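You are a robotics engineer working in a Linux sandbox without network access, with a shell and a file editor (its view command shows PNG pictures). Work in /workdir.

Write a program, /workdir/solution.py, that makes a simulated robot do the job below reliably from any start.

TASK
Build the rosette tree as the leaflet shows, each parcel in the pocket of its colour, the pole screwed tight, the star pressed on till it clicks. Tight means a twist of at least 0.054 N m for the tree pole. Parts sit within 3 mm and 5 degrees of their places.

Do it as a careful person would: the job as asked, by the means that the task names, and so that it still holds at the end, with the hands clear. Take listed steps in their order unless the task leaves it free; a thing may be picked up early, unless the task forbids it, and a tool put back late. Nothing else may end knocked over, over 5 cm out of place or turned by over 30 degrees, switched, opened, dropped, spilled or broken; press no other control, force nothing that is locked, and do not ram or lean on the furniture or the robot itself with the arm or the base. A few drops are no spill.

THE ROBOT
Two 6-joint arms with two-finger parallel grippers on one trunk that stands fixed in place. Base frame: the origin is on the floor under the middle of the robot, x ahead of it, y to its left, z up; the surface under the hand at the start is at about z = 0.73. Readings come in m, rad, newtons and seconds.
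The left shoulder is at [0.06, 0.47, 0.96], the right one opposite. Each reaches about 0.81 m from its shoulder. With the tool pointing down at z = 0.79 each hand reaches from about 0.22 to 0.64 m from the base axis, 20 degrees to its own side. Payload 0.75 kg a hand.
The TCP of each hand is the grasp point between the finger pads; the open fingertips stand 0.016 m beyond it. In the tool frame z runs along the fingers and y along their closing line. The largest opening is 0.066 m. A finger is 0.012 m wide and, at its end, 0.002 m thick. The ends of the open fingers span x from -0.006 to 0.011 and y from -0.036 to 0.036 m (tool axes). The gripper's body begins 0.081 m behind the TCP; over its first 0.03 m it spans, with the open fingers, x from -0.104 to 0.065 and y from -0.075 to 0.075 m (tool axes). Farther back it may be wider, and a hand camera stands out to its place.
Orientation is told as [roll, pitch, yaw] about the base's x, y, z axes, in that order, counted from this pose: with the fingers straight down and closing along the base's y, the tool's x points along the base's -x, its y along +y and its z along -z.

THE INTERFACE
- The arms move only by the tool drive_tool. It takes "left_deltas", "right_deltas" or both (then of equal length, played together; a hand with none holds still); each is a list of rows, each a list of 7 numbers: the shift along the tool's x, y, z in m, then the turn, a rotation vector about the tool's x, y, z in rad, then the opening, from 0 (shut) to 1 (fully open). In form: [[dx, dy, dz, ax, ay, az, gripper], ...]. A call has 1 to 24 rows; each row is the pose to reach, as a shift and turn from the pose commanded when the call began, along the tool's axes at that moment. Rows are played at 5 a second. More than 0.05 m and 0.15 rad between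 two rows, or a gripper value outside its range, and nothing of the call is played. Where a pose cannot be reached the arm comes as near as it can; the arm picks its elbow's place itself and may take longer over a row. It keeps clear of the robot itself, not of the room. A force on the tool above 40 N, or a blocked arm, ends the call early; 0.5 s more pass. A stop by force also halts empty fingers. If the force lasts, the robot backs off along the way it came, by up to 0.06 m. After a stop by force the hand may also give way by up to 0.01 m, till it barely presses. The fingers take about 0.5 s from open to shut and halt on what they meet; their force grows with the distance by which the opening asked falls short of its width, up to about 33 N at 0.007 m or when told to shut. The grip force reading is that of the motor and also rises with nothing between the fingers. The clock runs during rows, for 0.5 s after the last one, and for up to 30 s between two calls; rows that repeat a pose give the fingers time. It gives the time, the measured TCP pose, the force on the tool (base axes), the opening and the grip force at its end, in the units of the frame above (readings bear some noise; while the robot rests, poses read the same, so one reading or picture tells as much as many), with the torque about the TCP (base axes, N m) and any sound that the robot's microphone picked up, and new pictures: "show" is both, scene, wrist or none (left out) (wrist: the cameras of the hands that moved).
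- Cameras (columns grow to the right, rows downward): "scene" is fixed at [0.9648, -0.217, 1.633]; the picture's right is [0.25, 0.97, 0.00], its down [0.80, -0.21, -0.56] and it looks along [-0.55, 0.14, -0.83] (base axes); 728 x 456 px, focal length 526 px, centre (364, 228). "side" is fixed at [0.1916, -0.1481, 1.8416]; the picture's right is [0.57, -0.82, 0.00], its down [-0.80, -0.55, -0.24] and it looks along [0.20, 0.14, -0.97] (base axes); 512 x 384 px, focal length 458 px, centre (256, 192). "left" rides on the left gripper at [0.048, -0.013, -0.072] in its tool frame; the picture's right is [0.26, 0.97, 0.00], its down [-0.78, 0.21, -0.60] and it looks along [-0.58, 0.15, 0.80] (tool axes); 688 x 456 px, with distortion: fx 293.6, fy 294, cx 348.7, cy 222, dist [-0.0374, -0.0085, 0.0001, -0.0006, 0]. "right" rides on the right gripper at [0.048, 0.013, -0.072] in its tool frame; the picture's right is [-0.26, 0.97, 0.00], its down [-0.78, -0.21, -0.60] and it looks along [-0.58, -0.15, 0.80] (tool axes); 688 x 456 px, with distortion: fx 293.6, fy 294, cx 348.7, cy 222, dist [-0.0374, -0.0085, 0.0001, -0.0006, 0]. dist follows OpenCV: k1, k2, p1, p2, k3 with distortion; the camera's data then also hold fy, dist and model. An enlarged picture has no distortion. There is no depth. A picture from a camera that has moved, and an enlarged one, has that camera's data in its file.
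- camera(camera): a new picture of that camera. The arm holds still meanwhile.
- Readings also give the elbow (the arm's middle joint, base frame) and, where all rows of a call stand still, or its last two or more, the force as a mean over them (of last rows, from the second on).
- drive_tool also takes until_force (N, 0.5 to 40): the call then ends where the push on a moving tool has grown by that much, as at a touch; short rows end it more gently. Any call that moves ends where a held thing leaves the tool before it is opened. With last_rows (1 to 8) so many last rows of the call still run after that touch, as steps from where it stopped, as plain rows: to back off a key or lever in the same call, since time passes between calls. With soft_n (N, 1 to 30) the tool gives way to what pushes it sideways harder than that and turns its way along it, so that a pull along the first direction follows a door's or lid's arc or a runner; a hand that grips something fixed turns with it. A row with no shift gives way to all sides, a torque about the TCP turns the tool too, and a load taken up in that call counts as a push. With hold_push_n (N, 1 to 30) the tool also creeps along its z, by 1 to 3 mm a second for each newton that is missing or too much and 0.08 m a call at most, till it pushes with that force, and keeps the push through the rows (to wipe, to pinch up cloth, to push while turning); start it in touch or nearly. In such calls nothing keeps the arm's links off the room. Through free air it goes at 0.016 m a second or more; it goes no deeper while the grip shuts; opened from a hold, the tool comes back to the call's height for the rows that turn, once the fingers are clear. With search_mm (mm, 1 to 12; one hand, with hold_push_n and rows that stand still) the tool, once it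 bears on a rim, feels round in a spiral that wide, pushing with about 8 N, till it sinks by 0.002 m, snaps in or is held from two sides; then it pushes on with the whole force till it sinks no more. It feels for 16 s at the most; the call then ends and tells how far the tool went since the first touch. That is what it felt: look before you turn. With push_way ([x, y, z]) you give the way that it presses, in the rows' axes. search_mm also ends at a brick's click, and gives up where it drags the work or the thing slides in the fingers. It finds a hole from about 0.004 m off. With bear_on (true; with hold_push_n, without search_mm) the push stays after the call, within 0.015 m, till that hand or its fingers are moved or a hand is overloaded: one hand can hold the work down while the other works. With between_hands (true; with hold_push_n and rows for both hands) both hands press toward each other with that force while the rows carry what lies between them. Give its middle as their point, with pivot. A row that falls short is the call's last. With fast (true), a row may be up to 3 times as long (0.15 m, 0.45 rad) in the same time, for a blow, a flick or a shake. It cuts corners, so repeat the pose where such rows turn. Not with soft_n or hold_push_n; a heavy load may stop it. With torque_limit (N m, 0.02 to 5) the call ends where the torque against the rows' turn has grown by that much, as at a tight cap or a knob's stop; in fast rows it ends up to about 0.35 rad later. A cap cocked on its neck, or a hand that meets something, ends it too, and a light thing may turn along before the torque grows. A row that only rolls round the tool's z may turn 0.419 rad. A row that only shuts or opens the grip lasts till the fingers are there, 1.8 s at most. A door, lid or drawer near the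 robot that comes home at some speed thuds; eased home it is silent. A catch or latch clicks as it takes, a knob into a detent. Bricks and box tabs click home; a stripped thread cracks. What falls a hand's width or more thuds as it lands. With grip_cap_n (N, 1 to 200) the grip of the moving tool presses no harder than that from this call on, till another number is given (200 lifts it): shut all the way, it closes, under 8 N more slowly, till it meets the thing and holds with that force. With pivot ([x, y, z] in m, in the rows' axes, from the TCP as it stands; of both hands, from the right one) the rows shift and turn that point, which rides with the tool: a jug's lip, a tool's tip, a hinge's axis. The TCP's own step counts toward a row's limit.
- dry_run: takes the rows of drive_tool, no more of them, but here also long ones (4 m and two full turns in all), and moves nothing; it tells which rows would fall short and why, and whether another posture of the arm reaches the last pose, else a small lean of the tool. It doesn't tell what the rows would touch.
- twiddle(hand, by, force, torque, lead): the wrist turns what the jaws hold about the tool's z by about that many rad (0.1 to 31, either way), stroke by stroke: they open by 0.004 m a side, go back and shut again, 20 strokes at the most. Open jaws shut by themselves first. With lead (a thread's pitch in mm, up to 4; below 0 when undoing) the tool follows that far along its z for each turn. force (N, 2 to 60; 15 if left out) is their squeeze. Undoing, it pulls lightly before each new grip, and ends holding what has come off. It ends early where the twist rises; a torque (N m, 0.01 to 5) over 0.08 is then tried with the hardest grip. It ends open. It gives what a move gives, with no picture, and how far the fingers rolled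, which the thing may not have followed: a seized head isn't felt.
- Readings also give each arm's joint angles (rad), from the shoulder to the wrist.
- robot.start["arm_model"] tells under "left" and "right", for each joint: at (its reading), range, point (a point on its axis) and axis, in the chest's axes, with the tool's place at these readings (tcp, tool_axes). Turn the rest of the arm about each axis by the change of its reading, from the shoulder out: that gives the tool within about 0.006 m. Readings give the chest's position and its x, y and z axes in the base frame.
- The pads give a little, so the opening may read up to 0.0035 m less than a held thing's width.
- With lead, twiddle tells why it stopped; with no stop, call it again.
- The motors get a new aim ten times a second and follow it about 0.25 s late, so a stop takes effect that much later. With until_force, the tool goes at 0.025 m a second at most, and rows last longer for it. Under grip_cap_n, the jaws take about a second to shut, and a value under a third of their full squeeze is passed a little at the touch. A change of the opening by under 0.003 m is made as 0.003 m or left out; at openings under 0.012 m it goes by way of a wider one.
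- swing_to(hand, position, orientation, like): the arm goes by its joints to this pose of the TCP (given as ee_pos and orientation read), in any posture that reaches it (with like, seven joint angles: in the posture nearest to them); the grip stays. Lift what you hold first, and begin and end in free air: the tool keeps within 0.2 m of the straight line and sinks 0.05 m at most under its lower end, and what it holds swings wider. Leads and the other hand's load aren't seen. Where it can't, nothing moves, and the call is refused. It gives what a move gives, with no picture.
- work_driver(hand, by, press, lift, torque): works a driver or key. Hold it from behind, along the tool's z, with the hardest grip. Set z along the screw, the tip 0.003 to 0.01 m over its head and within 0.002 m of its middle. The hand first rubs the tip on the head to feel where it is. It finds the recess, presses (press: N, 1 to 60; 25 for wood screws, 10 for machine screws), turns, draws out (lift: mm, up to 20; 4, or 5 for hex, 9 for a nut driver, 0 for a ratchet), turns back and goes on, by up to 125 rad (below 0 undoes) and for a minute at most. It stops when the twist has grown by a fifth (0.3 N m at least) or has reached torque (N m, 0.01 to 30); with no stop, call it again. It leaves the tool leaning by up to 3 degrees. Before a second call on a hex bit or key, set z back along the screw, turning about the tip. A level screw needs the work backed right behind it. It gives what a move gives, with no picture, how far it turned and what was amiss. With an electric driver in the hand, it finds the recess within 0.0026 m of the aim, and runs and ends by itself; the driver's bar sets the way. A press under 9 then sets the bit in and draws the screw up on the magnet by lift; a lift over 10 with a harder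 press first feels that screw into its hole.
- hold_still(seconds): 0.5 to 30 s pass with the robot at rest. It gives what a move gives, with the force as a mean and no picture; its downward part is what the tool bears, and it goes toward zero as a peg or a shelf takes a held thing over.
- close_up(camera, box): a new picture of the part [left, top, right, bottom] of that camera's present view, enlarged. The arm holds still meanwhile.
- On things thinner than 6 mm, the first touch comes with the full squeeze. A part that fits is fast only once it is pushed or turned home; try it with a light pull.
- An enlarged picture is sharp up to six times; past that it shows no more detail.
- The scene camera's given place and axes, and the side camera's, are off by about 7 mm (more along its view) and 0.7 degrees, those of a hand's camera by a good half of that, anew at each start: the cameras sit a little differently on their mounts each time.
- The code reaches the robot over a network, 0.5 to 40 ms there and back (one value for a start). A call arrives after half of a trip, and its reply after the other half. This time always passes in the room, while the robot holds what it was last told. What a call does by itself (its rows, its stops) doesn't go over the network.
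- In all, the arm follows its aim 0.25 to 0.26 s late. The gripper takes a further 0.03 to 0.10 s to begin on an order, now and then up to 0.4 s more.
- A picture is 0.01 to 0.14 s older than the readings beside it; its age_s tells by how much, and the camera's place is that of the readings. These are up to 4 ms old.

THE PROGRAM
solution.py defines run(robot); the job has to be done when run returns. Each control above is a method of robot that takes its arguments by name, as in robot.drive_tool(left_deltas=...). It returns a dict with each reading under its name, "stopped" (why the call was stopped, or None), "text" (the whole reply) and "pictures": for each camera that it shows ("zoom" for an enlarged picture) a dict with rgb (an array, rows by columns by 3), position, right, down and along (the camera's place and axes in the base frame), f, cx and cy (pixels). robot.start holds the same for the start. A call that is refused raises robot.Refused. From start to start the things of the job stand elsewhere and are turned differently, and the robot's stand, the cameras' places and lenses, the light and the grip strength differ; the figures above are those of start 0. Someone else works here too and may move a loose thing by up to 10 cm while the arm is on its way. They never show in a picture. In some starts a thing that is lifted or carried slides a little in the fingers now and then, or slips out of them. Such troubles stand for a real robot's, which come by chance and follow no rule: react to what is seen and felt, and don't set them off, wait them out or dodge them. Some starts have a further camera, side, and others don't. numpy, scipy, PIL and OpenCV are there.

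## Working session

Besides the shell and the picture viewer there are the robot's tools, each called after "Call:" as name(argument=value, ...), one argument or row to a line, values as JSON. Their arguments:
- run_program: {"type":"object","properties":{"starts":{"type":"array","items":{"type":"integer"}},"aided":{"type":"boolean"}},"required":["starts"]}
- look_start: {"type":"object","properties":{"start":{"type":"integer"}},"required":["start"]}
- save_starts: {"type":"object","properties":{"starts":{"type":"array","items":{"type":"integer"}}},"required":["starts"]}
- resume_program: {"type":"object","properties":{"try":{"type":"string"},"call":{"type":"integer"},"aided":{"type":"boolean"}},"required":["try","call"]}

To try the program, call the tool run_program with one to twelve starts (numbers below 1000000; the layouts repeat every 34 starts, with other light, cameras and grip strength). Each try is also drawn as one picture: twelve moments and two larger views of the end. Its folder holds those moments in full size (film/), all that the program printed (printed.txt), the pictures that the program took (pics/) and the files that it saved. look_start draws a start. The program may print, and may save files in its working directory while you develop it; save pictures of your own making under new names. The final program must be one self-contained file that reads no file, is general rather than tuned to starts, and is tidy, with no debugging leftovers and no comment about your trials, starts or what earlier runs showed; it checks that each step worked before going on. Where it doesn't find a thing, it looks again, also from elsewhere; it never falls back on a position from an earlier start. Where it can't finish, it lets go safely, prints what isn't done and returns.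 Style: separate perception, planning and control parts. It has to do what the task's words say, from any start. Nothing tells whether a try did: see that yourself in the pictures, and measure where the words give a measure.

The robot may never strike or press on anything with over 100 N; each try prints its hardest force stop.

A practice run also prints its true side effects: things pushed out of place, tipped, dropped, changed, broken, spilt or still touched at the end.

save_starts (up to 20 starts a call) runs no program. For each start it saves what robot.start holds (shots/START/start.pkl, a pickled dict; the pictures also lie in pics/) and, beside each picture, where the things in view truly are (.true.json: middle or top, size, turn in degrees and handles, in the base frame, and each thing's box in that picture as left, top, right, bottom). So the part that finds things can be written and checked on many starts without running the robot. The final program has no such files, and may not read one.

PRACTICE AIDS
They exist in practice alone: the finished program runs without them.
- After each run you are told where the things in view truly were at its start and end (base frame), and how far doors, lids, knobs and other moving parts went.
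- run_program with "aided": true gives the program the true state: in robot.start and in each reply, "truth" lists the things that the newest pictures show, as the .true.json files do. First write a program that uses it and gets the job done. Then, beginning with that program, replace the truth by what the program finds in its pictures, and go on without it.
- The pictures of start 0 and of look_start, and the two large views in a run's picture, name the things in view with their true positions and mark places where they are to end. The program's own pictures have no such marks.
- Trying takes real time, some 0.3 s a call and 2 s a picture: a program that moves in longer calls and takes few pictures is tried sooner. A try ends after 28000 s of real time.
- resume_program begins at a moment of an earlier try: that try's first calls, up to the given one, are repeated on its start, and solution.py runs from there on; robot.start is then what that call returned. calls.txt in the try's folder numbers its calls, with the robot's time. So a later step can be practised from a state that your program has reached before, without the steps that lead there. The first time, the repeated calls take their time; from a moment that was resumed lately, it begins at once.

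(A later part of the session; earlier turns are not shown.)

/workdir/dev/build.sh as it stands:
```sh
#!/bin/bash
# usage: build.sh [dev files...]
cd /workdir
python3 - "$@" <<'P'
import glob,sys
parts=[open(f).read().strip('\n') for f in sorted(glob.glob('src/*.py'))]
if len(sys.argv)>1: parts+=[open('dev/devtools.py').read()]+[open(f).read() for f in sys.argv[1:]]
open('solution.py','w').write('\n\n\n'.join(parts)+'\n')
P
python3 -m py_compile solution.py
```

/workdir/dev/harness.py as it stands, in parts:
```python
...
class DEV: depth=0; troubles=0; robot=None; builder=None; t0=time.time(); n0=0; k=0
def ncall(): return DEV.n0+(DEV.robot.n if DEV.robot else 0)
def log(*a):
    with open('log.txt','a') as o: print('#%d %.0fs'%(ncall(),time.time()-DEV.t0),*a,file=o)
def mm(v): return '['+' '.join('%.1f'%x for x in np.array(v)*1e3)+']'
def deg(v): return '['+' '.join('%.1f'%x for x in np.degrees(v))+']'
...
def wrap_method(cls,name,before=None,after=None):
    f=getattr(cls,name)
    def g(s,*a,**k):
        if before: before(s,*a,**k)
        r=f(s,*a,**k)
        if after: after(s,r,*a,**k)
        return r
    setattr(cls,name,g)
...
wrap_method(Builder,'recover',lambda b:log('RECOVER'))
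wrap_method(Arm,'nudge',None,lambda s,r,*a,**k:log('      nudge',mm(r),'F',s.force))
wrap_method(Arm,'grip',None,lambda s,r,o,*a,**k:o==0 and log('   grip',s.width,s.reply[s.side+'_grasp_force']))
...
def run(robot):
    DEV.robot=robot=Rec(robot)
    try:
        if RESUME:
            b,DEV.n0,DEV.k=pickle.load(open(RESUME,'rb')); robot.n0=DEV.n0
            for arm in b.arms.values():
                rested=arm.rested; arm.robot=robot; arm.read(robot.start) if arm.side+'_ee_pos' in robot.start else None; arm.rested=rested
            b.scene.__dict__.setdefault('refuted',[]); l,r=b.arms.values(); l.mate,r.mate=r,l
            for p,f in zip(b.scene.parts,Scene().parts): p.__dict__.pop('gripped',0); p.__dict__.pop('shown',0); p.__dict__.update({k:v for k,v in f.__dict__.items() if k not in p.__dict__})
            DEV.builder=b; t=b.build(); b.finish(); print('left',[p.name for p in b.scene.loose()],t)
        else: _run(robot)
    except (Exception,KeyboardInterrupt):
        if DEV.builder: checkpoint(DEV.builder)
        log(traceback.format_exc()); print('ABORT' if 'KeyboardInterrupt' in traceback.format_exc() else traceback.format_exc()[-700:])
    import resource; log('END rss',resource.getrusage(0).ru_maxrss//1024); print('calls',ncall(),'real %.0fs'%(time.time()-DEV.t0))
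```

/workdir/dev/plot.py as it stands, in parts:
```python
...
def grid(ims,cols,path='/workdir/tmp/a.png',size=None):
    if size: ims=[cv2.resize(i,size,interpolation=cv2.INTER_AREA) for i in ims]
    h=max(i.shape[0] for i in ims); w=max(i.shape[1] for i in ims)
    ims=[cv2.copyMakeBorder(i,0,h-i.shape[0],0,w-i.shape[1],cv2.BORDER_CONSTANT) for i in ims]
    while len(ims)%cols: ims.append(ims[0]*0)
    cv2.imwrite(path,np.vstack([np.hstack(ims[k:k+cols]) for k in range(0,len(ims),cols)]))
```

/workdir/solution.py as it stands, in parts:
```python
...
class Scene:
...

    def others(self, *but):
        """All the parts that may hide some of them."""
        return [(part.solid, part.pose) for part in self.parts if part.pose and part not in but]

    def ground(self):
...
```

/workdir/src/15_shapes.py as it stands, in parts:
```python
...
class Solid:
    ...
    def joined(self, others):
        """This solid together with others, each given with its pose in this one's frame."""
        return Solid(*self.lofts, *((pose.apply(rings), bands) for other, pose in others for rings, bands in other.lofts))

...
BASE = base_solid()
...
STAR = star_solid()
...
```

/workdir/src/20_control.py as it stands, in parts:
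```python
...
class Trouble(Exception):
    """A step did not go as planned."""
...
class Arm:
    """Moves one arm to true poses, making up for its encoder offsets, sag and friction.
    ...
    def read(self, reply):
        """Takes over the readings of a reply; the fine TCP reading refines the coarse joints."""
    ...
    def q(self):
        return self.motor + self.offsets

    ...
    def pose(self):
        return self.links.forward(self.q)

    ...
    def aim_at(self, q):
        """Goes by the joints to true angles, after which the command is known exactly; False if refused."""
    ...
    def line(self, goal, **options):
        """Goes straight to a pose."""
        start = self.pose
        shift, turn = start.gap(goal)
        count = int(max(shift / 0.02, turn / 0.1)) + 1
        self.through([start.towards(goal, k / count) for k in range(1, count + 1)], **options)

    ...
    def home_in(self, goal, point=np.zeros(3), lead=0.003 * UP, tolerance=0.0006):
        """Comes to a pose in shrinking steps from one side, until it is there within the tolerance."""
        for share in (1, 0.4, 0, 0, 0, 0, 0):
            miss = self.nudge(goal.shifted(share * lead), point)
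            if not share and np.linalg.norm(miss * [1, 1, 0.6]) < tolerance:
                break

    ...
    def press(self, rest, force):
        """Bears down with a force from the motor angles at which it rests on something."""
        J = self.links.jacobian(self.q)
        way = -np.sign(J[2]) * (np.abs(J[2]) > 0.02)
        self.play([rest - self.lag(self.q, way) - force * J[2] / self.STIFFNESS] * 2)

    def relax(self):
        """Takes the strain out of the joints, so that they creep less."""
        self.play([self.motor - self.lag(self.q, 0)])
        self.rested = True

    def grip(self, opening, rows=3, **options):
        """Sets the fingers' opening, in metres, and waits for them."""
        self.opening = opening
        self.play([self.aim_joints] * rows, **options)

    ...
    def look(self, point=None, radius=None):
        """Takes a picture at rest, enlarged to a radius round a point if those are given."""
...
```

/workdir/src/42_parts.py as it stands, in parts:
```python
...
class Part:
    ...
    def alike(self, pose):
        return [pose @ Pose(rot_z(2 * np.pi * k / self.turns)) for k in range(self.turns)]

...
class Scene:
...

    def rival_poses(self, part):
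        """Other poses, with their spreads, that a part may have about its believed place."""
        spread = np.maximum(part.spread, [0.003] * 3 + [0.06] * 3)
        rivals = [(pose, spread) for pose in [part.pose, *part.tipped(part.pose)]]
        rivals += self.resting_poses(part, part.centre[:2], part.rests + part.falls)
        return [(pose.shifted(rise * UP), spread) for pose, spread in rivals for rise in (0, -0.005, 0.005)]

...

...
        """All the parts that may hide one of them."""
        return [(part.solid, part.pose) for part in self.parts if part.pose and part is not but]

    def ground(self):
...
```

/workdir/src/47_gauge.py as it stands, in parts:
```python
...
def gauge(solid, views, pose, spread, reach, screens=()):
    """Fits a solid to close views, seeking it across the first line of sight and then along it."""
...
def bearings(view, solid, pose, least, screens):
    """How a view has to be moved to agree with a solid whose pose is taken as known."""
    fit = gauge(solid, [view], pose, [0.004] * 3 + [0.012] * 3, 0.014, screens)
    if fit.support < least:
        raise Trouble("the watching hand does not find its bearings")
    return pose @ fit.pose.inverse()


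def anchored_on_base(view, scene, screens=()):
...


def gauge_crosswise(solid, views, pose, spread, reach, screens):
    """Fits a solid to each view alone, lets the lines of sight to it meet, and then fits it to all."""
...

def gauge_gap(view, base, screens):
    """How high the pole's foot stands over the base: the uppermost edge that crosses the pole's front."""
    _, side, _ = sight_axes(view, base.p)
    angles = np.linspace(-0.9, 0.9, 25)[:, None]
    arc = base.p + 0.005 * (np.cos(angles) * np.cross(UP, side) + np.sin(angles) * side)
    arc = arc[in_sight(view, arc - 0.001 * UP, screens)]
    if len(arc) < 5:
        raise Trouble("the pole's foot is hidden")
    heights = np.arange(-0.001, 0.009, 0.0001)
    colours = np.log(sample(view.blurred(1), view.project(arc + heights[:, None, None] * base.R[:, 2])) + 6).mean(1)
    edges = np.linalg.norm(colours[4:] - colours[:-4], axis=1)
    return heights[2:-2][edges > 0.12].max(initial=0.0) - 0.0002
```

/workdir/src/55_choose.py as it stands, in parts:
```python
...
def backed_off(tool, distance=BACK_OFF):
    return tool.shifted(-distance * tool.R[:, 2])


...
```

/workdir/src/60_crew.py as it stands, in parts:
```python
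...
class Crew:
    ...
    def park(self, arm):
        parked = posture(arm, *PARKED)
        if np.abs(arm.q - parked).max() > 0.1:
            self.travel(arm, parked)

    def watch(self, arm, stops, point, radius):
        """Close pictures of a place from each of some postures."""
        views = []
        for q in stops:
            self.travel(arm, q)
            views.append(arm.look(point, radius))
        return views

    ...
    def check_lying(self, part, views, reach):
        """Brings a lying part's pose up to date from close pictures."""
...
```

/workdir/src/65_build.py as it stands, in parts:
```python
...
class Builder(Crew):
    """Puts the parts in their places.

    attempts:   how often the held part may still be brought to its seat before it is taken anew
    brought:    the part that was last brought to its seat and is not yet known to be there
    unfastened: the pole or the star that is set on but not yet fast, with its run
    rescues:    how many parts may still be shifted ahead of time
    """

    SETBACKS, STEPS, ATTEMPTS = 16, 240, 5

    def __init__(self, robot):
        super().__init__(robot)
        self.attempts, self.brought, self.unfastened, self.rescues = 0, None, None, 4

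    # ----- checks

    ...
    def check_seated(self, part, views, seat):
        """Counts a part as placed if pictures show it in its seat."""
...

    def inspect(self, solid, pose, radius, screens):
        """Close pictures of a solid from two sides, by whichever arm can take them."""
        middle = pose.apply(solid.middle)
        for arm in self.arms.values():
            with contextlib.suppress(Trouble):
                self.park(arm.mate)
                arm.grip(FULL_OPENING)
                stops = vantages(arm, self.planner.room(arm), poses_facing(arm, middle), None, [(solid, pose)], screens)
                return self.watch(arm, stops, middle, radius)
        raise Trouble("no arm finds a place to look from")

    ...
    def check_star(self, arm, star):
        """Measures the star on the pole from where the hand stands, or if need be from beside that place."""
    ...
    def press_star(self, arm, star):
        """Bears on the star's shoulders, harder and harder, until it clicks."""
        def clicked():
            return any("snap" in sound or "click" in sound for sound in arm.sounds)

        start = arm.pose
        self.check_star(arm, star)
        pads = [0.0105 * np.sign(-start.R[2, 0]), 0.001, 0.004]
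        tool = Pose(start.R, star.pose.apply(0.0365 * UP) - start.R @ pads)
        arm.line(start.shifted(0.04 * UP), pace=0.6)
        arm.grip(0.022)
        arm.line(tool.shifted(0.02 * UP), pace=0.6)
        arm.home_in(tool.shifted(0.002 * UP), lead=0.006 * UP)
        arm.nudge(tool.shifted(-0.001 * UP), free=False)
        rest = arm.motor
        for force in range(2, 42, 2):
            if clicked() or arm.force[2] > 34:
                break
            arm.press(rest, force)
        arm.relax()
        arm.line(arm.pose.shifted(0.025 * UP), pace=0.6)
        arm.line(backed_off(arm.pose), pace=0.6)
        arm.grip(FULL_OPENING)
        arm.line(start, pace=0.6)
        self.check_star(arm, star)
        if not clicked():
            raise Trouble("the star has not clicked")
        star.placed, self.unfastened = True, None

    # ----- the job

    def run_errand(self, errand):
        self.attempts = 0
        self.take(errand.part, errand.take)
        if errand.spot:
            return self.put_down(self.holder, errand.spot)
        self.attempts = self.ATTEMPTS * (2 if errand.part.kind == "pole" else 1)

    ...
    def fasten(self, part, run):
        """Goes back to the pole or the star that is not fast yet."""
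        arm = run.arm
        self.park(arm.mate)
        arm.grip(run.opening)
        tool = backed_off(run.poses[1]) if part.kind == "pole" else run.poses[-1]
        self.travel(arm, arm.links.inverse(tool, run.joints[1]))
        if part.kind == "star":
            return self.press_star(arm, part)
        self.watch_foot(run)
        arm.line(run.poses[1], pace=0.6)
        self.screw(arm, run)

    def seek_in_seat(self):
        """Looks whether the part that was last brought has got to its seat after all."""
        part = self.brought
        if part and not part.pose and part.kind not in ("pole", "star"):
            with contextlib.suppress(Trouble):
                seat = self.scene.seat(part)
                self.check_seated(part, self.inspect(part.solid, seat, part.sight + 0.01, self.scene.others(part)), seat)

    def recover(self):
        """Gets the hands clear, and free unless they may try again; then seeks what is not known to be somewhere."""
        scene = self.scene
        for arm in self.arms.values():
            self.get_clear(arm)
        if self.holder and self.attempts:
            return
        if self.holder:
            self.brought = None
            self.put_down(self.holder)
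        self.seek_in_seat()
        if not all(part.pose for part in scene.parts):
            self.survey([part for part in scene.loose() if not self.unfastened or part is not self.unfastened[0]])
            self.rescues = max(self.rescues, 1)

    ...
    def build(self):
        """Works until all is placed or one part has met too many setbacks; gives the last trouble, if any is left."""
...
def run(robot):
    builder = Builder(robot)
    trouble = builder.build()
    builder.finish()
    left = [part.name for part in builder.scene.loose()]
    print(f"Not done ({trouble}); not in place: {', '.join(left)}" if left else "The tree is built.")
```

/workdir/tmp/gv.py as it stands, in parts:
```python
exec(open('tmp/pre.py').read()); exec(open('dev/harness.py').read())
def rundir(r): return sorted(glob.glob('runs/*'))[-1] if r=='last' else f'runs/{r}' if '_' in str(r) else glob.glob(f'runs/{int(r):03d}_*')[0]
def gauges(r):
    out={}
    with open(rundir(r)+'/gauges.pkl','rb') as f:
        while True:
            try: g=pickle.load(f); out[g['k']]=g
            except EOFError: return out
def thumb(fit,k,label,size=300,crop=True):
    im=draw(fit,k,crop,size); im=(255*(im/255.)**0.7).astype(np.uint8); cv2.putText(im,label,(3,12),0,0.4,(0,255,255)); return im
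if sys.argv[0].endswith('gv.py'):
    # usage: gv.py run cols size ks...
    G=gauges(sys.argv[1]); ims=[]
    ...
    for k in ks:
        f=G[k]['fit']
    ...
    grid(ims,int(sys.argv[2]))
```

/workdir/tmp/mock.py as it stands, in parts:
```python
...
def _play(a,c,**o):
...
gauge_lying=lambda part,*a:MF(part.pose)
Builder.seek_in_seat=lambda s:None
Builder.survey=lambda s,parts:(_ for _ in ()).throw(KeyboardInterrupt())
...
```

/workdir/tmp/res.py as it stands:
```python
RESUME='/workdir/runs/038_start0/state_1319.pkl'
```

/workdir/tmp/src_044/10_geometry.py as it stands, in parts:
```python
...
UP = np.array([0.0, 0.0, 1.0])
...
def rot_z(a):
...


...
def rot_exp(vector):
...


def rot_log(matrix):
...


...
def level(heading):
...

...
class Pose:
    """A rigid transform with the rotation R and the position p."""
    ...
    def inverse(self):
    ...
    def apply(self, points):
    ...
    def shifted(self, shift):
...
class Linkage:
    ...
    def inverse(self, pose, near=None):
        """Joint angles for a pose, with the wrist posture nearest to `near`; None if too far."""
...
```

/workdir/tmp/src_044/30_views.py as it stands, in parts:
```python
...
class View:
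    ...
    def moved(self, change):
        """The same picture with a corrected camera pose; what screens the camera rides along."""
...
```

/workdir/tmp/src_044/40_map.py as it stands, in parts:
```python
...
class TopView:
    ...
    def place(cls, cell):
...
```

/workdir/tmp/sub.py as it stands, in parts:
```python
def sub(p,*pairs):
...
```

View /workdir/tmp/a.png

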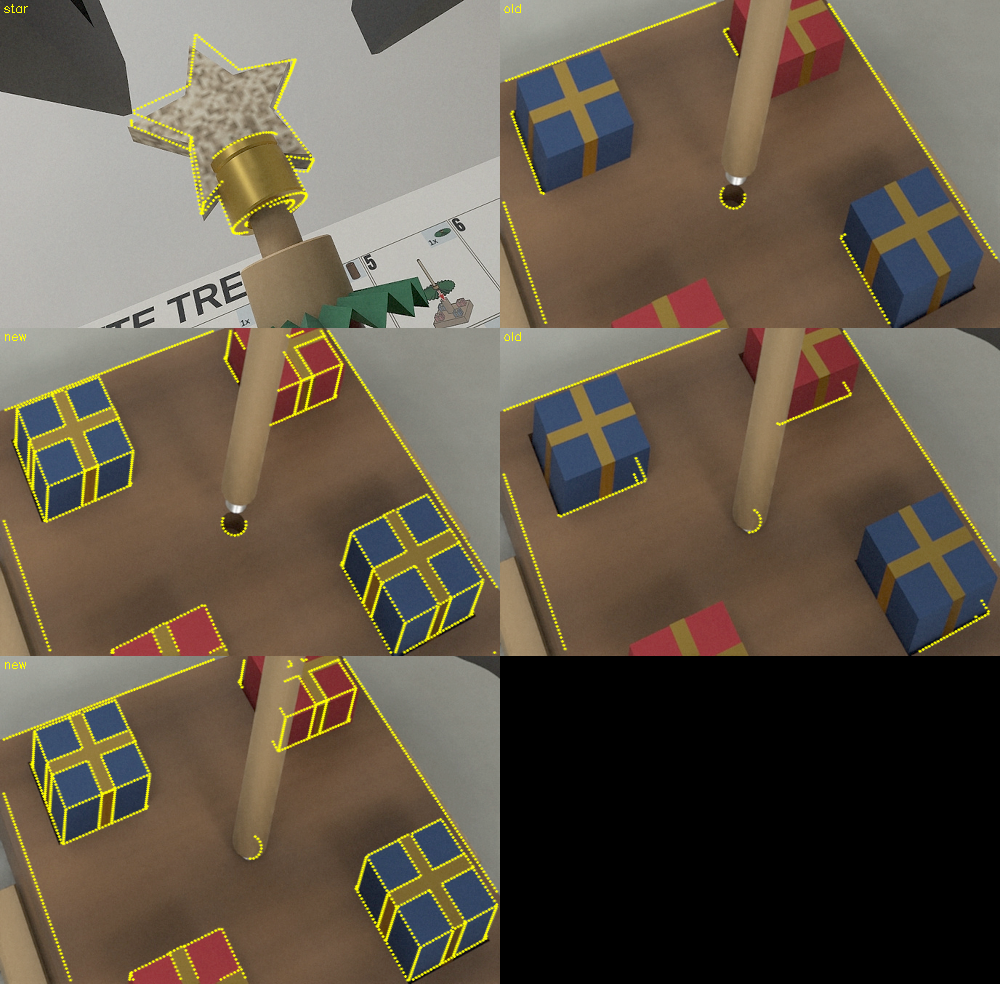

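```bash
cd /workdir && cat > tmp/e.py <<'E'
exec(open('tmp/sub.py').read())
sub('src/47_gauge.py',
'''def anchored_on_base(view, scene, screens=()):
    """A view corrected by the base with its parcels, so that views from far apart agree."""
    parcels = [part for part in scene.parts if part.placed and part.kind == "parcel"]
    whole = BASE.joined((part.solid, scene.base.inverse() @ part.pose) for part in parcels)
    return view.moved(bearings(view, whole, scene.base, 0.45, [*scene.others(*parcels), *screens]))
''','''def anchored_on_base(view, scene, screens=()):
    """A view corrected by the base, so that views from far apart agree."""
    return view.moved(bearings(view, BASE, scene.base, 0.5, [*scene.others(), *screens]))
''')
sub('src/42_parts.py','''    def others(self, *but):
        """All the parts that may hide some of them."""
        return [(part.solid, part.pose) for part in self.parts if part.pose and part not in but]
''','''    def others(self, but=None):
        """All the parts that may hide one of them."""
        return [(part.solid, part.pose) for part in self.parts if part.pose and part is not but]
''')
E
python3 tmp/e.py && sed -n '/def watch_entry/,/def press_star/p' src/65_build.py; grep -h "anchored BASE" runs/043_start*/log.txt | awk '{print $8}' | sort | uniq -c | tr '\n' ' '; ls runs/043_start6/state_* runs/043_start4/state_1[0-9][0-9][0-9].pkl runs/043_start5/state_1[34]*.pkl | tr '\n' ' '
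```

```text
    def watch_entry(self, arm, run):
        """Has the free hand measure the held part against the pole's top and stay there.

        Gives the top's pose as the holding arm has to take it, and a means to see the part again from there.
        """
        scene, part, top, watcher = self.scene, arm.part, self.scene.pole.pose, arm.mate
        held, tall = arm.pose @ arm.hold, part.solid.quads[..., 2].max() - part.tip[2]
        frame = top.p + (0.012 + tall / 2) * UP, 0.04 + tall / 2
        tools = poses_facing(watcher, held.apply(part.tip), (1.1, 1.22, 1.34))
        stops = self.post_watcher(run, tools, [(POLE_TOP, top), (part.solid, held)], [(part.solid, held)])
        stops.sort(key=lambda q: abs(unit(watcher.links.forward(q).p - top.p) @ arm.pose.R[:, 1]))
        views = self.watch(watcher, stops, *frame)
        changes = [bearings(view, POLE_TOP, top, 0.3, [*scene.others(scene.pole), (part.solid, held)]) for view in views]
        shift = self.adopt(arm, self.gauge_from_aside(arm, [view.moved(change) for view, change in zip(views, changes)]))
        return top.shifted(shift), lambda: watcher.look(*frame).moved(changes[-1].shifted(shift))

    def enter(self, arm, axes, top, look):
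        """Works the held part, with some axes, onto the pole's top; each step is checked in a picture from `look`."""
        part, depth, most = arm.part, -0.002, np.array([0.0015, 0.0015, 0.004])

        def tool(depth):
            return Pose(axes, top.apply(-depth * UP - part.tip)) @ arm.hold.inverse()

        arm.line(tool(-0.009), pace=0.6)
        arm.home_in(tool(depth), arm.hold.apply(part.tip))
        for _ in range(12):
            for stride in part.strides:
                arm.edge_to(tool(depth + stride), arm.hold.apply(part.tip))
            arm.relax()
            view, held, pads = look(), arm.pose @ arm.hold, arm.pose.apply(PADS)
            seen, across = self.gauge_from_aside(arm, [view]), sight_axes(view, top.p)[1:]
            slip = across.T @ across @ ((seen @ held.inverse()).apply(pads) - pads)
            arm.hold = arm.pose.inverse() @ held.shifted(np.clip(slip, -most, most))
            x, y, z = top.inverse().apply((arm.pose @ arm.hold).apply(part.tip))
            depth, off, tilt = -z, math.hypot(x, y), angle_between(seen.R[:, 2], top.R[:, 2])
            if tilt > 0.35 or off > 0.005:
                break
            if depth > part.entered and tilt < 0.16:
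                return
            if off > 0.0008:
                arm.edge_to(tool(depth), arm.hold.apply(part.tip))
        raise Trouble(f"the {part.name} does not go onto the pole")

    def thread(self, arm, run):
        """Sets the held part on the pole's top while the other hand watches, and guides it down to its seat."""
        scene, part, axes = self.scene, arm.part, (run.poses[3] @ arm.hold).R
        arm.sounds.clear()
        hover = Pose(axes, scene.pole.pose.apply(0.028 * UP - part.tip))
        self.travel(arm, arm.links.inverse(hover @ arm.hold.inverse(), run.joints[0]))
        with contextlib.suppress(Askew):
            self.check_held(arm)
        top, look = self.watch_entry(arm, run)
        if angle_between((arm.pose @ arm.hold).R[:, 2], top.R[:, 2]) > 0.16:
            raise Trouble(f"the {part.name} has tipped in the hand")
        self.enter(arm, axes, top, look)
        seat = Pose(axes, scene.seat(part).p + top.p - scene.pole.pose.p)
        arm.line(seat.shifted(0.0025 * UP) @ arm.hold.inverse(), pace=0.5)
        view = self.let_go(arm, run.opening, run.poses[-1].p - run.poses[-2].p)
        if part.kind != "star":
            return self.check_seated(part, [view], seat)
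        part.pose, self.unfastened = seat.shifted(0.004 * UP), (part, run)
        self.park(arm.mate)
        self.press_star(arm, part)

    def check_star(self, arm, star):
        """Measures the star on the pole from where the hand stands, or if need be from beside that place."""
        start = arm.pose
        for aside in (0, 0.03, -0.03):
            if aside:
                self.travel(arm, arm.links.inverse(start.shifted(aside * start.R[:, 1] + 0.01 * UP), arm.q))
            view = arm.look(star.pose.p + 0.02 * UP, star.sight)
            fit = gauge(STAR, [view], star.pose, [0.002, 0.002, 0.004, 0.05, 0.05, 0.1], 0.01, self.scene.others(star))
            if fit.support > 0.5:
                star.pose = fit.pose
                return
        star.pose = self.unfastened = None
        raise Missing("the star is not on the pole")

    def press_star(self, arm, star):
      1 0.08       1 0.11       1 0.12       1 0.16       1 0.19       2 0.26       1 0.29       2 0.37       1 0.50       1 0.61       1 0.62       1 0.64       6 0.66       1 0.70       1 0.73       4 0.76       2 0.77       2 0.78       3 0.79       3 0.80       2 0.81       3 0.82       4 0.83       2 0.84       7 0.85       6 0.86       5 0.87       3 0.88       5 0.89       6 0.90      13 0.91       7 0.92       4 0.93       5 0.94       6 0.95       4 0.96 runs/043_start4/state_1011.pkl runs/043_start4/state_1033.pkl runs/043_start4/state_1066.pkl runs/043_start4/state_1080.pkl runs/043_start4/state_1111.pkl runs/043_start4/state_1125.pkl runs/043_start4/state_1247.pkl runs/043_start4/state_1265.pkl runs/043_start4/state_1301.pkl runs/043_start4/state_1320.pkl runs/043_start4/state_1355.pkl runs/043_start4/state_1375.pkl runs/043_start4/state_1401.pkl runs/043_start4/state_1431.pkl runs/043_start4/state_1466.pkl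 runs/043_start4/state_1486.pkl runs/043_start4/state_1515.pkl runs/043_start4/state_1546.pkl runs/043_start4/state_1566.pkl runs/043_start4/state_1600.pkl runs/043_start4/state_1619.pkl runs/043_start5/state_1324.pkl runs/043_start5/state_1358.pkl runs/043_start5/state_1377.pkl runs/043_start5/state_1409.pkl runs/043_start5/state_1431.pkl runs/043_start5/state_145.pkl runs/043_start5/state_1458.pkl runs/043_start6/state_129.pkl runs/043_start6/state_149.pkl runs/043_start6/state_168.pkl runs/043_start6/state_184.pkl runs/043_start6/state_205.pkl runs/043_start6/state_222.pkl runs/043_start6/state_241.pkl runs/043_start6/state_257.pkl runs/043_start6/state_280.pkl runs/043_start6/state_296.pkl runs/043_start6/state_494.pkl runs/043_start6/state_514.pkl runs/043_start6/state_548.pkl runs/043_start6/state_579.pkl runs/043_start6/state_600.pkl runs/043_start6/state_633.pkl runs/043_start6/state_648.pkl runs/043_start6/state_662.pkl runs/043_start6/state_676.pkl runs/043_start6/state_706.pkl runs/043_start6/state_727.pkl runs/043_start6/state_743.pkl runs/043_start6/state_774.pkl runs/043_start6/state_789.pkl runs/043_start6/state_804.pkl runs/043_start6/state_94.pkl 
```

```bash
cd /workdir && cat > dev/resume.sh <<'E'
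#!/bin/bash
# usage: resume.sh try call [maxtime] [more dev files]
cd /workdir; f=/workdir/runs/$1/state_$2.pkl; echo "RESUME='$f'; MAXTIME=${3:-7200}" > tmp/res.py; shift; shift; shift
dev/build.sh dev/harness.py tmp/res.py "$@"; ls $f
E
dev/resume.sh 043_start6 600 420
```

```text
/workdir/runs/043_start6/state_600.pkl
```

Call:
resume_program(
  try="043_start6",
  call=600,
)

```text
start 6: the program ran to its end; ended at 903 s after 70 calls; force stops 0; side effects: none; picture: runs/046_start6/film.png
truly, at the start (base frame, m): red toy parcel middle [0.413, -0.203, 0.751], turned -59.0 degrees; blue toy parcel middle [0.379, -0.14, 0.751], turned 172.0 degrees; red toy parcel middle [0.325, -0.133, 0.751], turned 25.0 degrees; blue toy parcel middle [0.345, -0.203, 0.751], turned -112.0 degrees; tree trunk middle [0.62, -0.057, 0.764], turned -116.0 degrees; giant green rosette middle [0.611, 0.173, 0.751], turned -107.0 degrees; red spacer bead middle [0.443, 0.131, 0.744], turned 127.0 degrees; huge cream rosette middle [0.504, -0.478, 0.751], turned 0.0 degrees; red spacer bead middle [0.384, 0.17, 0.744], turned 82.0 degrees; large green rosette middle [0.498, -0.331, 0.75], turned 127.0 degrees; red spacer bead middle [0.316, 0.179, 0.744], turned 52.0 degrees; medium cream rosette middle [0.492, -0.01, 0.75], turned -90.0 degrees; red spacer bead middle [0.392, -0.056, 0.744], turned -126.0 degrees; small green rosette middle [0.391, -0.501, 0.75], turned -91.0 degrees; red spacer bead middle [0.616, -0.112, 0.744], turned 28.0 degrees; little cream rosette middle [0.459, 0.214, 0.745], turned -73.0 degrees
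truly, at the end (base frame, m): red toy parcel middle [0.487, -0.125, 0.765], turned 180.0 degrees; blue toy parcel middle [0.559, -0.125, 0.765], turned 179.0 degrees; red toy parcel middle [0.558, -0.196, 0.765], turned -91.0 degrees; blue toy parcel middle [0.485, -0.195, 0.765], turned -90.0 degrees; tree trunk middle [0.521, -0.16, 0.786], turned -67.0 degrees; giant green rosette middle [0.522, -0.16, 0.814], turned 172.0 degrees; red spacer bead middle [0.443, 0.131, 0.744], turned 127.0 degrees; huge cream rosette middle [0.504, -0.478, 0.751], turned 0.0 degrees; red spacer bead middle [0.384, 0.17, 0.744], turned 82.0 degrees; large green rosette middle [0.498, -0.331, 0.75], turned 127.0 degrees; red spacer bead middle [0.316, 0.179, 0.744], turned 52.0 degrees; medium cream rosette middle [0.492, -0.01, 0.75], turned -90.0 degrees; red spacer bead middle [0.392, -0.056, 0.744], turned -126.0 degrees; small green rosette middle [0.391, -0.501, 0.75], turned -92.0 degrees; red spacer bead middle [0.348, 0.075, 0.744], turned 71.0 degrees; little cream rosette middle [0.459, 0.215, 0.745], turned -73.0 degrees
ABORT
calls 667 real 1080s
```

```bash
cd /workdir && head -60 runs/046_start6/log.txt | cut -c1-150
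```

```text
#600 941s DELIVER giant green rosette 5
#607 952s    g72 check_held giant_green_rosette n1 sup 0.73 d [0.7 -0.6 -1.3] [-0.0 0.0 0.0]
#617 970s    g73 bearings POLE_TOP n1 sup 0.89 d [-0.8 -1.8 -1.1] [0.1 0.0 0.0]
#617 970s    g74 bearings POLE_TOP n1 sup 0.83 d [-0.8 -1.4 -1.6] [0.1 0.1 -0.0]
#617 972s    g75 gauge_from_aside giant_green_rosette n2 sup 0.70 d [1.6 1.2 1.0] [0.1 0.2 0.1]
#617 972s    adopt shift [-1.6 -1.2 -1.0]
#619 976s       nudge [0.5 0.5 -2.3] F [1.3 1.4 4.5]
#620 978s       nudge [-0.2 1.2 1.4] F [16.7  5.1 -0.5]
#621 980s       nudge [-2.7 0.0 -3.9] F [7.9 2.6 5.6]
#622 982s       nudge [-1.5 -0.1 -2.5] F [-12.   -4.   -3.1]
#623 983s       nudge [1.1 0.2 0.6] F [-14.1  -4.5  -2.3]
#624 984s       nudge [-1.0 0.9 -0.4] F [15.2  5.9 -1.6]
#625 985s       nudge [1.8 0.4 1.0] F [-13.1  -4.4  -3.6]
#626 987s       nudge [1.1 1.5 1.0] F [2.9 0.3 5.4]
#627 988s       nudge [0.7 -0.4 -1.2] F [ 3.5  1.7 -5.4]
#628 989s       nudge [0.8 1.7 0.2] F [13.2  4.2 -0.5]
#630 991s    g76 gauge_from_aside giant_green_rosette n1 sup 0.78 d [-0.4 0.1 0.2] [2.4 -1.3 0.0]
#630 991s    ENTRY depth -0.6 off 2.5 tilt 3 slip [0.1 0.1 0.2]
#631 993s       nudge [1.1 1.7 0.0] F [12.9  6.  -0.6]
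#632 994s       nudge [1.8 1.4 0.1] F [10.8  6.7 -1.1]
#633 995s       nudge [1.8 -0.0 -0.0] F [12.3  6.  -2.3]
#634 996s       nudge [0.5 1.8 1.8] F [13.9  4.3  0.1]
#635 997s       nudge [0.6 0.1 0.6] F [13.3  7.8 -1.4]
#637 999s    g77 gauge_from_aside giant_green_rosette n1 sup 0.71 d [-0.8 0.0 0.6] [2.4 -1.5 0.0]
#637 999s    ENTRY depth 0.8 off 0.9 tilt 3 slip [0.0 -0.1 0.5]
#638 1001s       nudge [-0.3 0.3 -0.2] F [12.5  3.5 -1.1]
#639 1003s       nudge [0.5 0.6 1.3] F [2.2 1.5 5.6]
#640 1005s       nudge [-0.2 -0.7 -1.1] F [-0.4  0.9  2.9]
#641 1008s       nudge [0.1 2.4 1.4] F [-0.7 -1.1 -7.1]
#643 1012s    g78 gauge_from_aside giant_green_rosette n1 sup 0.60 d [-0.8 0.4 -0.0] [-3.7 2.8 -0.1]
#643 1012s    ENTRY depth 1.7 off 2.7 tilt 4 slip [-0.1 -0.3 -0.2]
#644 1017s       nudge [0.2 -0.2 -1.9] F [ 6.8  4.1 -3.9]
#645 1020s       nudge [1.2 0.3 1.9] F [-4.8 -1.1  4.5]
#646 1023s       nudge [0.8 0.4 -0.3] F [-2.5  1.2  3.4]
#647 1026s       nudge [-0.1 -0.1 -1.7] F [ 9.8  2.9 -2.5]
#649 1030s    g79 gauge_from_aside giant_green_rosette n1 sup 0.70 d [-0.7 0.6 0.1] [-2.8 1.5 0.0]
#649 1030s    ENTRY depth 6.1 off 0.3 tilt 4 slip [0.0 0.1 -0.0]
#650 1035s       nudge [1.0 0.4 1.6] F [-2.5 -1.7  3.5]
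#651 1038s       nudge [1.0 0.4 1.2] F [13.1  4.9  0. ]
#652 1041s       nudge [0.9 0.3 1.2] F [13.   4.5 -1.7]
#654 1045s    g80 gauge_from_aside giant_green_rosette n1 sup 0.68 d [-0.5 0.4 -0.1] [-3.1 1.6 0.0]
#654 1045s    ENTRY depth 7.7 off 0.9 tilt 4 slip [-0.1 -0.1 -0.2]
#655 1049s       nudge [1.0 0.3 0.1] F [11.7  4.8 -1.2]
#656 1053s       nudge [-0.1 0.8 0.3] F [ 8.5  4.7 -3.8]
#657 1055s       nudge [1.1 -1.0 0.7] F [12.6  5.5 -1.1]
#658 1058s       nudge [1.0 1.4 0.6] F [ 1.4 -1.   6. ]
#659 1061s       nudge [-0.1 -0.2 -0.6] F [15.6  7.7 -0.2]
#661 1064s    g81 gauge_from_aside giant_green_rosette n1 sup 0.72 d [-0.6 0.7 0.3] [-3.0 1.5 0.0]
#661 1064s    ENTRY depth 10.7 off 0.3 tilt 3 slip [0.1 0.2 0.1]
#667 1079s    g82 check_lying giant_green_rosette n1 sup 0.75 d [-0.5 -0.3 1.1] [0.6 -0.4 1.6]
#667 1080s Traceback (most recent call last):
  File "solution.py", line 2580, in run
    DEV.builder=b; t=b.build(); b.finish(); print('left',[p.name for p in b.scene.loose()],t)
                     ~~~~~~~^^
  File "solution.py", line 2438, in build
    self.step()
    ~~~~~~~~~^^
  File "solution.py", line 2554, in _step
    try: _build(b)
         ~~~~~~^^^
```

```bash
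cd /workdir && cat > tmp/e.py <<'E'
exec(open('tmp/sub.py').read())
sub('src/47_gauge.py','def gauge_gap(','''def gauge_star(view, pose, screens):
    """Fits the star on the pole, where it may stand higher and be turned; None if it is not there."""
    fits = (gauge(STAR, [view], pose @ Pose(rot_z(turn)), [0.002, 0.002, 0.004, 0.07, 0.07, 0.12], 0.01, screens)
            for turn in (0, 0.35, -0.35, 0.7, -0.7))
    return next((fit for fit in fits if fit.support > 0.55), None)


def gauge_gap(''')
sub('src/65_build.py',
'''            view = arm.look(star.pose.p + 0.02 * UP, star.sight)
            fit = gauge(STAR, [view], star.pose, [0.002, 0.002, 0.004, 0.05, 0.05, 0.1], 0.01, self.scene.others(star))
            if fit.support > 0.5:
                star.pose = fit.pose
                return
''','''            fit = gauge_star(arm.look(star.pose.p + 0.02 * UP, star.sight), star.pose, self.scene.others(star))
            if fit:
                star.pose, star.spread = fit.pose, fit.spread
                return
''',
'''        self.check_star(arm, star)
        pads =''','''        self.check_star(arm, star)
        if self.reseatings and abs(star.pose.R[:, 1] @ self.scene.base.R[:, 0]) > 0.07:
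            self.unfastened, self.reseatings = None, self.reseatings - 1
            raise Trouble("the star has turned on the pole")
        pads =''',
'''    rescues:    how many parts may still be shifted ahead of time
''','''    rescues:    how many parts may still be shifted ahead of time
    reseatings: how often the star may still be taken off again to be set straight
''',
'self.unfastened, self.rescues = 0, None, None, 4','self.unfastened, self.rescues, self.reseatings = 0, None, None, 4, 2')
sub('dev/harness.py',
"wrap_method(Arm,'nudge',None,lambda s,r,*a,**k:log('      nudge',mm(r),'F',s.force))",
"""_nudge=Arm.nudge; _play=Arm.play
def play(s,commands,**o):
    f=sys._getframe(1)
    if f.f_code.co_name=='nudge': L=f.f_locals; DEV.last=dict(side=s.side,q=s.q.copy(),motor=s.motor.copy(),prev=s.aim_joints.copy(),way=L['way'].copy(),target=L['target'].copy(),cmd=commands[0].copy(),free=L['free'],learned={k:v.copy() for k,v in s.learned_lag.items()},J=L['J'].copy(),t0=s.reply and s.reply['t'],who=sys._getframe(3).f_code.co_name,part=s.part and s.part.name)
    return _play(s,commands,**o)
def nudge(s,*a,**k):
    r=_nudge(s,*a,**k)
    if DEV.robot:
        d=DEV.last; log('      nudge',mm(r),'step',mm(d['target']-d['motor']),'err',mm(s.motor-d['target']))
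        with open('nudges.pkl','ab') as o: pickle.dump(dict(d,after=s.motor.copy(),miss=r,n=ncall(),t=s.reply['t'],force=s.force),o)
    return r
Arm.nudge=nudge; Arm.play=play""",
"b.scene.__dict__.setdefault('refuted',[]);","b.scene.__dict__.setdefault('refuted',[]); b.__dict__.setdefault('reseatings',2);")
E
python3 tmp/e.py; cat > tmp/t6.py <<'E'
exec(open('tmp/gv.py').read()); cv2.setNumThreads(1)
ims=[]
for r,k in [('043_start5',214),('043_start4',227),('043_start7',190),('043_start9',178)]:
    g=gauges(r)[k]; f=g['fit']; p=g['pose'].shifted(0.004*UP)
    n=gauge_star(f.views[0],p,g['a'][2])
    print(r,'%.2f'%f.support,'->',n and ('%.2f'%n.support,mm(n.pose.p-g['pose'].p),deg(rot_log(n.pose.R@p.R.T))))
E
python3 tmp/t6.py; grep -c "is not in the hand" runs/04[0-3]*/log.txt | grep -v ":0"; grep -l "left the tool" runs/0[34]*/calls.log | wc -l
```

```text
043_start5 0.28 -> None
043_start4 0.94 -> ('0.93', '[-0.0 -1.4 2.0]', '[0.0 -0.7 0.6]')
043_start7 0.79 -> ('0.79', '[1.4 0.3 3.7]', '[-0.0 -0.7 -0.2]')
043_start9 0.89 -> ('0.88', '[0.6 0.6 4.0]', '[0.2 -1.0 0.8]')
runs/042_start5/log.txt:1
runs/042_start7/log.txt:1
runs/043_start4/log.txt:1
3
```

```bash
cd /workdir && cat > tmp/t6.py <<'E'
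exec(open('tmp/gv.py').read()); cv2.setNumThreads(1)
ims=[]
g=gauges('043_start5')[214]; f=g['fit']; p=g['pose'].shifted(0.004*UP); v=f.views[0]
R=[]
for turn in (0,0.35,-0.35,0.7,-0.7):
  for tx in (0,0.2,-0.2):
    for ty in (0,0.2,-0.2):
        n=gauge(STAR,[v],p@Pose(rot_exp([tx,ty,0])@rot_z(turn)),[0.002,0.002,0.004,0.1,0.1,0.12],0.01,g['a'][2]); R.append((n.support,turn,tx,ty,n))
for s,turn,tx,ty,n in sorted(R,key=lambda r:-r[0])[:4]:
    print('%.2f'%s,turn,tx,ty,mm(n.pose.p-g['pose'].p),deg(rot_log(n.pose.R@p.R.T))); ims.append(thumb(n,0,'%.2f'%s,400))
grid(ims[:2],2)
E
python3 tmp/t6.py; grep -B3 -A3 "is not in the hand" runs/042_start5/log.txt runs/042_start7/log.txt runs/043_start4/log.txt | cut -c1-170; sed -n '/g208/,/g214/p' runs/043_start5/log.txt | cut -c1-140
```

```text
0.83 -0.35 0 0.2 [-0.5 -0.5 7.1] [-5.6 10.4 2.4]
0.79 0.35 -0.2 0.2 [-1.1 -0.5 7.0] [-5.6 11.0 2.8]
0.46 -0.35 -0.2 0.2 [-0.1 -0.5 7.1] [-6.9 8.9 -24.0]
0.46 -0.35 0 0 [0.5 -0.5 7.3] [-4.2 2.7 -9.9]
runs/042_start5/log.txt-#107 233s       nudge [0.4 0.9 0.3] F [-9.  -7.   5.3]
runs/042_start5/log.txt-#108 235s       nudge [-0.3 -0.4 -0.8] F [5.3 5.7 3.7]
runs/042_start5/log.txt-#111 239s    grip 0.0 16.6
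runs/042_start5/log.txt:#112 240s TROUBLE the red bead is not in the hand
runs/042_start5/log.txt-#112 240s RECOVER
runs/042_start5/log.txt-#213 313s SURVEY missing: []
runs/042_start5/log.txt-#213 348s ERRAND red parcel right lean 0.35 cost 0.2 at [357.4 -139.7 750.0] 
--
runs/042_start7/log.txt-#1370 2881s    g189 check_held ROSETTE n1 sup 0.50 d [0.0 0.0 3.3] [0.1 2.8 0.1]
runs/042_start7/log.txt-#1370 2881s TROUBLE the little cream rosette does not go onto the pole
runs/042_start7/log.txt-#1370 2881s RECOVER
runs/042_start7/log.txt:#1372 2892s TROUBLE the little cream rosette is not in the hand
runs/042_start7/log.txt-#1380 2902s    g190 check_lying ROSETTE n2 sup 0.35 d [-4.4 -5.8 8.5] [14.7 3.9 3.3]
runs/042_start7/log.txt-#1380 2902s TROUBLE the little cream rosette is not where it was seen
runs/042_start7/log.txt-#1478 2983s SURVEY missing: []
--
runs/043_start4/log.txt-#1289 2573s    adopt shift [0.9 -0.5 1.5]
runs/043_start4/log.txt-#1291 2591s TROUBLE the right arm did not get there: stopped in row 8 (right hand): the force on the tool passed its limit at 41 N (the readings a
runs/043_start4/log.txt-#1291 2591s RECOVER
runs/043_start4/log.txt:#1292 2594s TROUBLE the small green rosette is not in the hand
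runs/043_start4/log.txt-#1301 2605s    g173 check_lying small_green_rosette n2 sup 0.55 d [0.3 -1.3 -3.1] [0.3 -0.6 -1.4]
runs/043_start4/log.txt-#1301 2605s ERRAND red bead right lean 0.78 cost 0.3 at [366.4 -36.7 741.1] 
runs/043_start4/log.txt-#1308 2613s    g174 check_lying red_bead n1 sup 0.74 d [-0.5 0.8 1.3] [-0.0 0.0 3.9]
#1457 3015s    g208 gauge_from_aside gold_star n1 sup 0.80 d [-0.3 -0.9 2.1] [-0.7 1.2 0.0]
#1457 3015s    adopt shift [0.0 0.8 -2.1]
#1457 3015s TROUBLE the gold star does not go onto the pole
#1457 3015s RECOVER
#1458 3024s DELIVER gold star 4
#1463 3028s    g209 check_held gold_star n1 sup 0.76 d [-0.1 0.1 0.3] [0.4 -1.0 -0.1]
#1472 3040s    g210 anchored POLE_TOP n1 sup 0.57 d [-0.1 1.2 -0.1] [-0.0 0.0 0.0]
#1472 3040s    g211 anchored POLE_TOP n1 sup 0.73 d [1.1 -2.3 -0.3] [0.1 -0.0 0.0]
#1472 3047s    g212 gauge_from_aside gold_star n2 sup 0.66 d [-1.5 0.6 0.5] [-0.6 1.4 -0.0]
#1472 3047s    adopt shift [1.2 -0.7 -0.5]
#1474 3053s       nudge [-0.3 -0.8 -0.5] F [-4.1 -7.8 -2.5]
#1475 3055s       nudge [0.1 1.2 -4.6] F [-4.2 -3.7  5. ]
#1476 3059s       nudge [-0.1 -0.8 0.1] F [ 8.3 13.5 -3.6]
#1477 3060s       nudge [-0.3 0.0 -0.3] F [1.6 8.9 0.9]
#1478 3062s       nudge [0.2 0.3 -1.5] F [-6.7 -8.2  3.1]
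#1479 3069s       nudge [-0.1 0.5 0.5] F [-0.7 -4.1  5.9]
#1480 3076s       nudge [0.4 0.6 3.1] F [-3.  -1.5  7.1]
#1482 3087s    g213 gauge_from_aside gold_star n1 sup 0.48 d [0.3 -1.3 -0.5] [-1.9 3.9 -1.2]
#1482 3087s    adopt shift [-1.1 1.0 0.6]
#1491 3126s    g214 check_star STAR n1 sup 0.28 d [-0.7 0.1 4.3] [-1.1 -0.9 -4.4]
```

View /workdir/tmp/a.png

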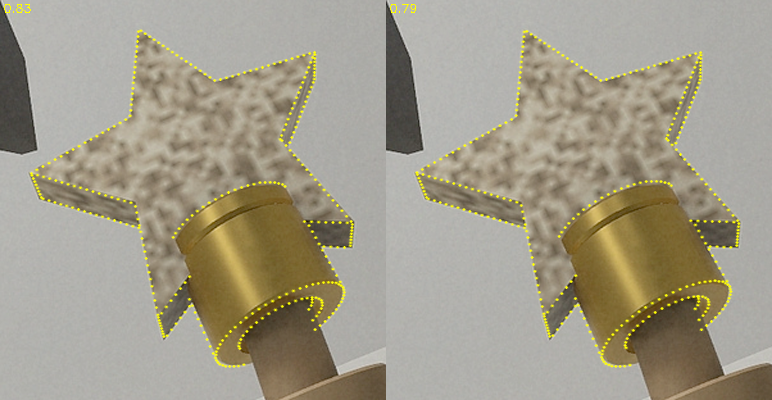

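```bash
cd /workdir && cat > tmp/e.py <<'E'
exec(open('tmp/sub.py').read())
p='/workdir/src/47_gauge.py'; s=open(p).read(); a=s.index('def gauge_star('); b=s.index('def gauge_gap('); open(p,'w').write(s[:a]+s[b:])
sub('src/42_parts.py',
'''    def rival_poses(self, part):
        """Other poses, with their spreads, that a part may have about its believed place."""
''','''    def cocked_poses(self, part):
        """The poses, with their spreads, in which a part may have stuck on the pole's top."""
        top, tilts = self.pole.pose, [0 * UP] + [angle * level(k * np.pi / 4) for angle in (0.2, 0.4) for k in range(8)]
        return [(top @ Pose(rot_exp(tilt), -depth * UP) @ Pose(None, -part.tip), [0.004] * 3 + [0.1] * 3)
                for tilt in tilts for depth in (0.007, 0.003, 0.011)]

    def rival_poses(self, part):
        """Other poses, with their spreads, that a part may have about its believed place."""
        if self.pole.placed and np.linalg.norm(part.pose.apply(part.tip) - self.pole.pose.p) < 0.018:
            return self.cocked_poses(part)
''')
p='/workdir/src/65_build.py'; s=open(p).read()
a=s.index("        part.pose, self.unfastened = seat.shifted(0.004"); b=s.index('    # ----- the job')
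s=s[:a]+'''        part.pose, part.spread = seat.shifted(0.004 * UP), [0.002, 0.002, 0.004, 0.05, 0.05, 0.1]
        self.park(arm.mate)
        self.press_star(part, run)

    def check_star(self, arm, star):
        """Measures the star on the pole. One that sits askew counts as a loose part that is to be taken again."""
        self.check_lying(star, [arm.look(star.pose.p + 0.02 * UP, star.sight)], 0.008)
        turns = [rot_log(star.pose.R @ seat.R.T) for seat in star.alike(self.scene.seat(star))]
        if self.reseatings and np.abs(turns * np.array([0.6, 0.6, 1])).max(1).min() > 0.07:
            self.reseatings -= 1
            raise Trouble("the star sits askew on the pole")

    def press_star(self, star, run):
        """Bears on the star's shoulders, harder and harder, until it clicks."""
        def clicked():
            return any("snap" in sound or "click" in sound for sound in arm.sounds)

        arm, start, self.unfastened = run.arm, run.arm.pose, None
        self.check_star(arm, star)
        self.unfastened = star, run
        pads = [0.0105 * np.sign(-start.R[2, 0]), 0.001, 0.004]
        tool = Pose(start.R, star.pose.apply(0.0365 * UP) - start.R @ pads)
        arm.line(start.shifted(0.04 * UP), pace=0.6)
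        arm.grip(0.022)
        arm.line(tool.shifted(0.02 * UP), pace=0.6)
        arm.home_in(tool.shifted(0.002 * UP), lead=0.006 * UP)
        arm.nudge(tool.shifted(-0.001 * UP), free=False)
        rest = arm.motor
        for force in range(2, 42, 2):
            if clicked() or arm.force[2] > 34:
                break
            arm.press(rest, force)
        arm.relax()
        arm.line(arm.pose.shifted(0.025 * UP), pace=0.6)
        arm.line(backed_off(arm.pose), pace=0.6)
        if not clicked():
            raise Trouble("the star has not clicked")
        star.placed, self.unfastened, self.brought = True, None, None

'''+s[b:]
a=s.index('    def seek_in_seat(self):'); b=s.index('    def recover(self):')
s=s[:a]+'''    def seek_on_tree(self, part):
        """Looks whether a part that was brought has got to its seat after all, or has stuck on the pole's top."""
        scene = self.scene
        if part.kind not in ("pole", "star"):
            with contextlib.suppress(Trouble):
                seat = scene.seat(part)
                self.check_seated(part, self.inspect(part, seat), seat)
        if scene.pole.placed and not part.pose:
            with contextlib.suppress(Trouble):
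                pose, spread = scene.cocked_poses(part)[0]
                views = self.inspect(part, pose)
                part.pose, part.spread = pose, spread
                self.check_lying(part, views, 0.006)

'''+s[b:]
open(p,'w').write(s)
sub('src/65_build.py',
'''        self.seek_in_seat()
''','''        if self.brought and not self.brought.pose:
            self.seek_on_tree(self.brought)
''',
'return self.press_star(arm, part)','return self.press_star(part, run)',
'''    def inspect(self, solid, pose, radius, screens):
        """Close pictures of a solid from two sides, by whichever arm can take them."""
        middle = pose.apply(solid.middle)
''','''    def inspect(self, part, pose):
        """Close pictures from two sides of where a part may be, by whichever arm can take them."""
        middle, screens = pose.apply(part.solid.middle), self.scene.others(part)
''','None, [(solid, pose)], screens)','None, [(part.solid, pose)], screens)','return self.watch(arm, stops, middle, radius)','return self.watch(arm, stops, middle, part.sight + 0.012)')
sub('tmp/mock.py','Builder.seek_in_seat=lambda s:None','Builder.seek_on_tree=lambda s,p:None')
E
python3 tmp/e.py
cat > dev/exp2.py <<'E'
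def _prep(b,robot):
    for a in b.arms.values():
        a.read(robot.start); a.part=None; a.opening=min(0.066,a.width); a.aim_at(a.q)
    star=b.scene.parts[-1]; star.pose=None; b.brought=star; b.attempts=0; b.unfastened=None
    b.recover()
E
python3 - <<'E'
exec(open('/workdir/tmp/sub.py').read())
sub('dev/harness.py',"            DEV.builder=b; t=b.build()","            if '_prep' in globals(): DEV.builder=b; _prep(b,robot)\n            DEV.builder=b; t=b.build()")
E
dev/resume.sh 043_start5 1458 7200 dev/exp2.py; sed -n 1486,1492p runs/043_start5/calls.log | cut -c1-100; sed -n 1486,1492p runs/043_start5/calls.txt | cut -c1-100
```

```text
/workdir/runs/043_start5/state_1458.pkl
#1486 drive_tool {'right_deltas': 4} | t: 1950.2 ; right joints allow a turn about the tool's z of: 
#1487 drive_tool {'right_deltas': 1} | t: 1950.9 ; right joints allow a turn about the tool's z of: 
#1488 close_up {'camera': 'right', 'box': [184, 12, 507, 226]} | 2.03 times; it has an f, cx and cy 
#1489 swing_to {'hand': 'left', 'position': [0.4445742070911336, 0.3074146425582768, 1.1499881876397
#1490 swing_to {'hand': 'left', 'position': [0.23927725534734856, 0.4998272584248251, 1.099429137887
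#1491 close_up {'camera': 'right', 'box': [217, 41, 479, 214]} | 2.55 times; it has an f, cx and cy 
#1492 swing_to {'hand': 'right', 'position': [0.4846286470709311, -0.22371629037396307, 1.1625600763
1486 1950.2 s drive_tool
1487 1950.9 s drive_tool
1488 1950.9 s close_up
1489 1952.6 s swing_to
1490 1954.2 s swing_to
1491 1954.2 s close_up
1492 1957.0 s swing_to
```

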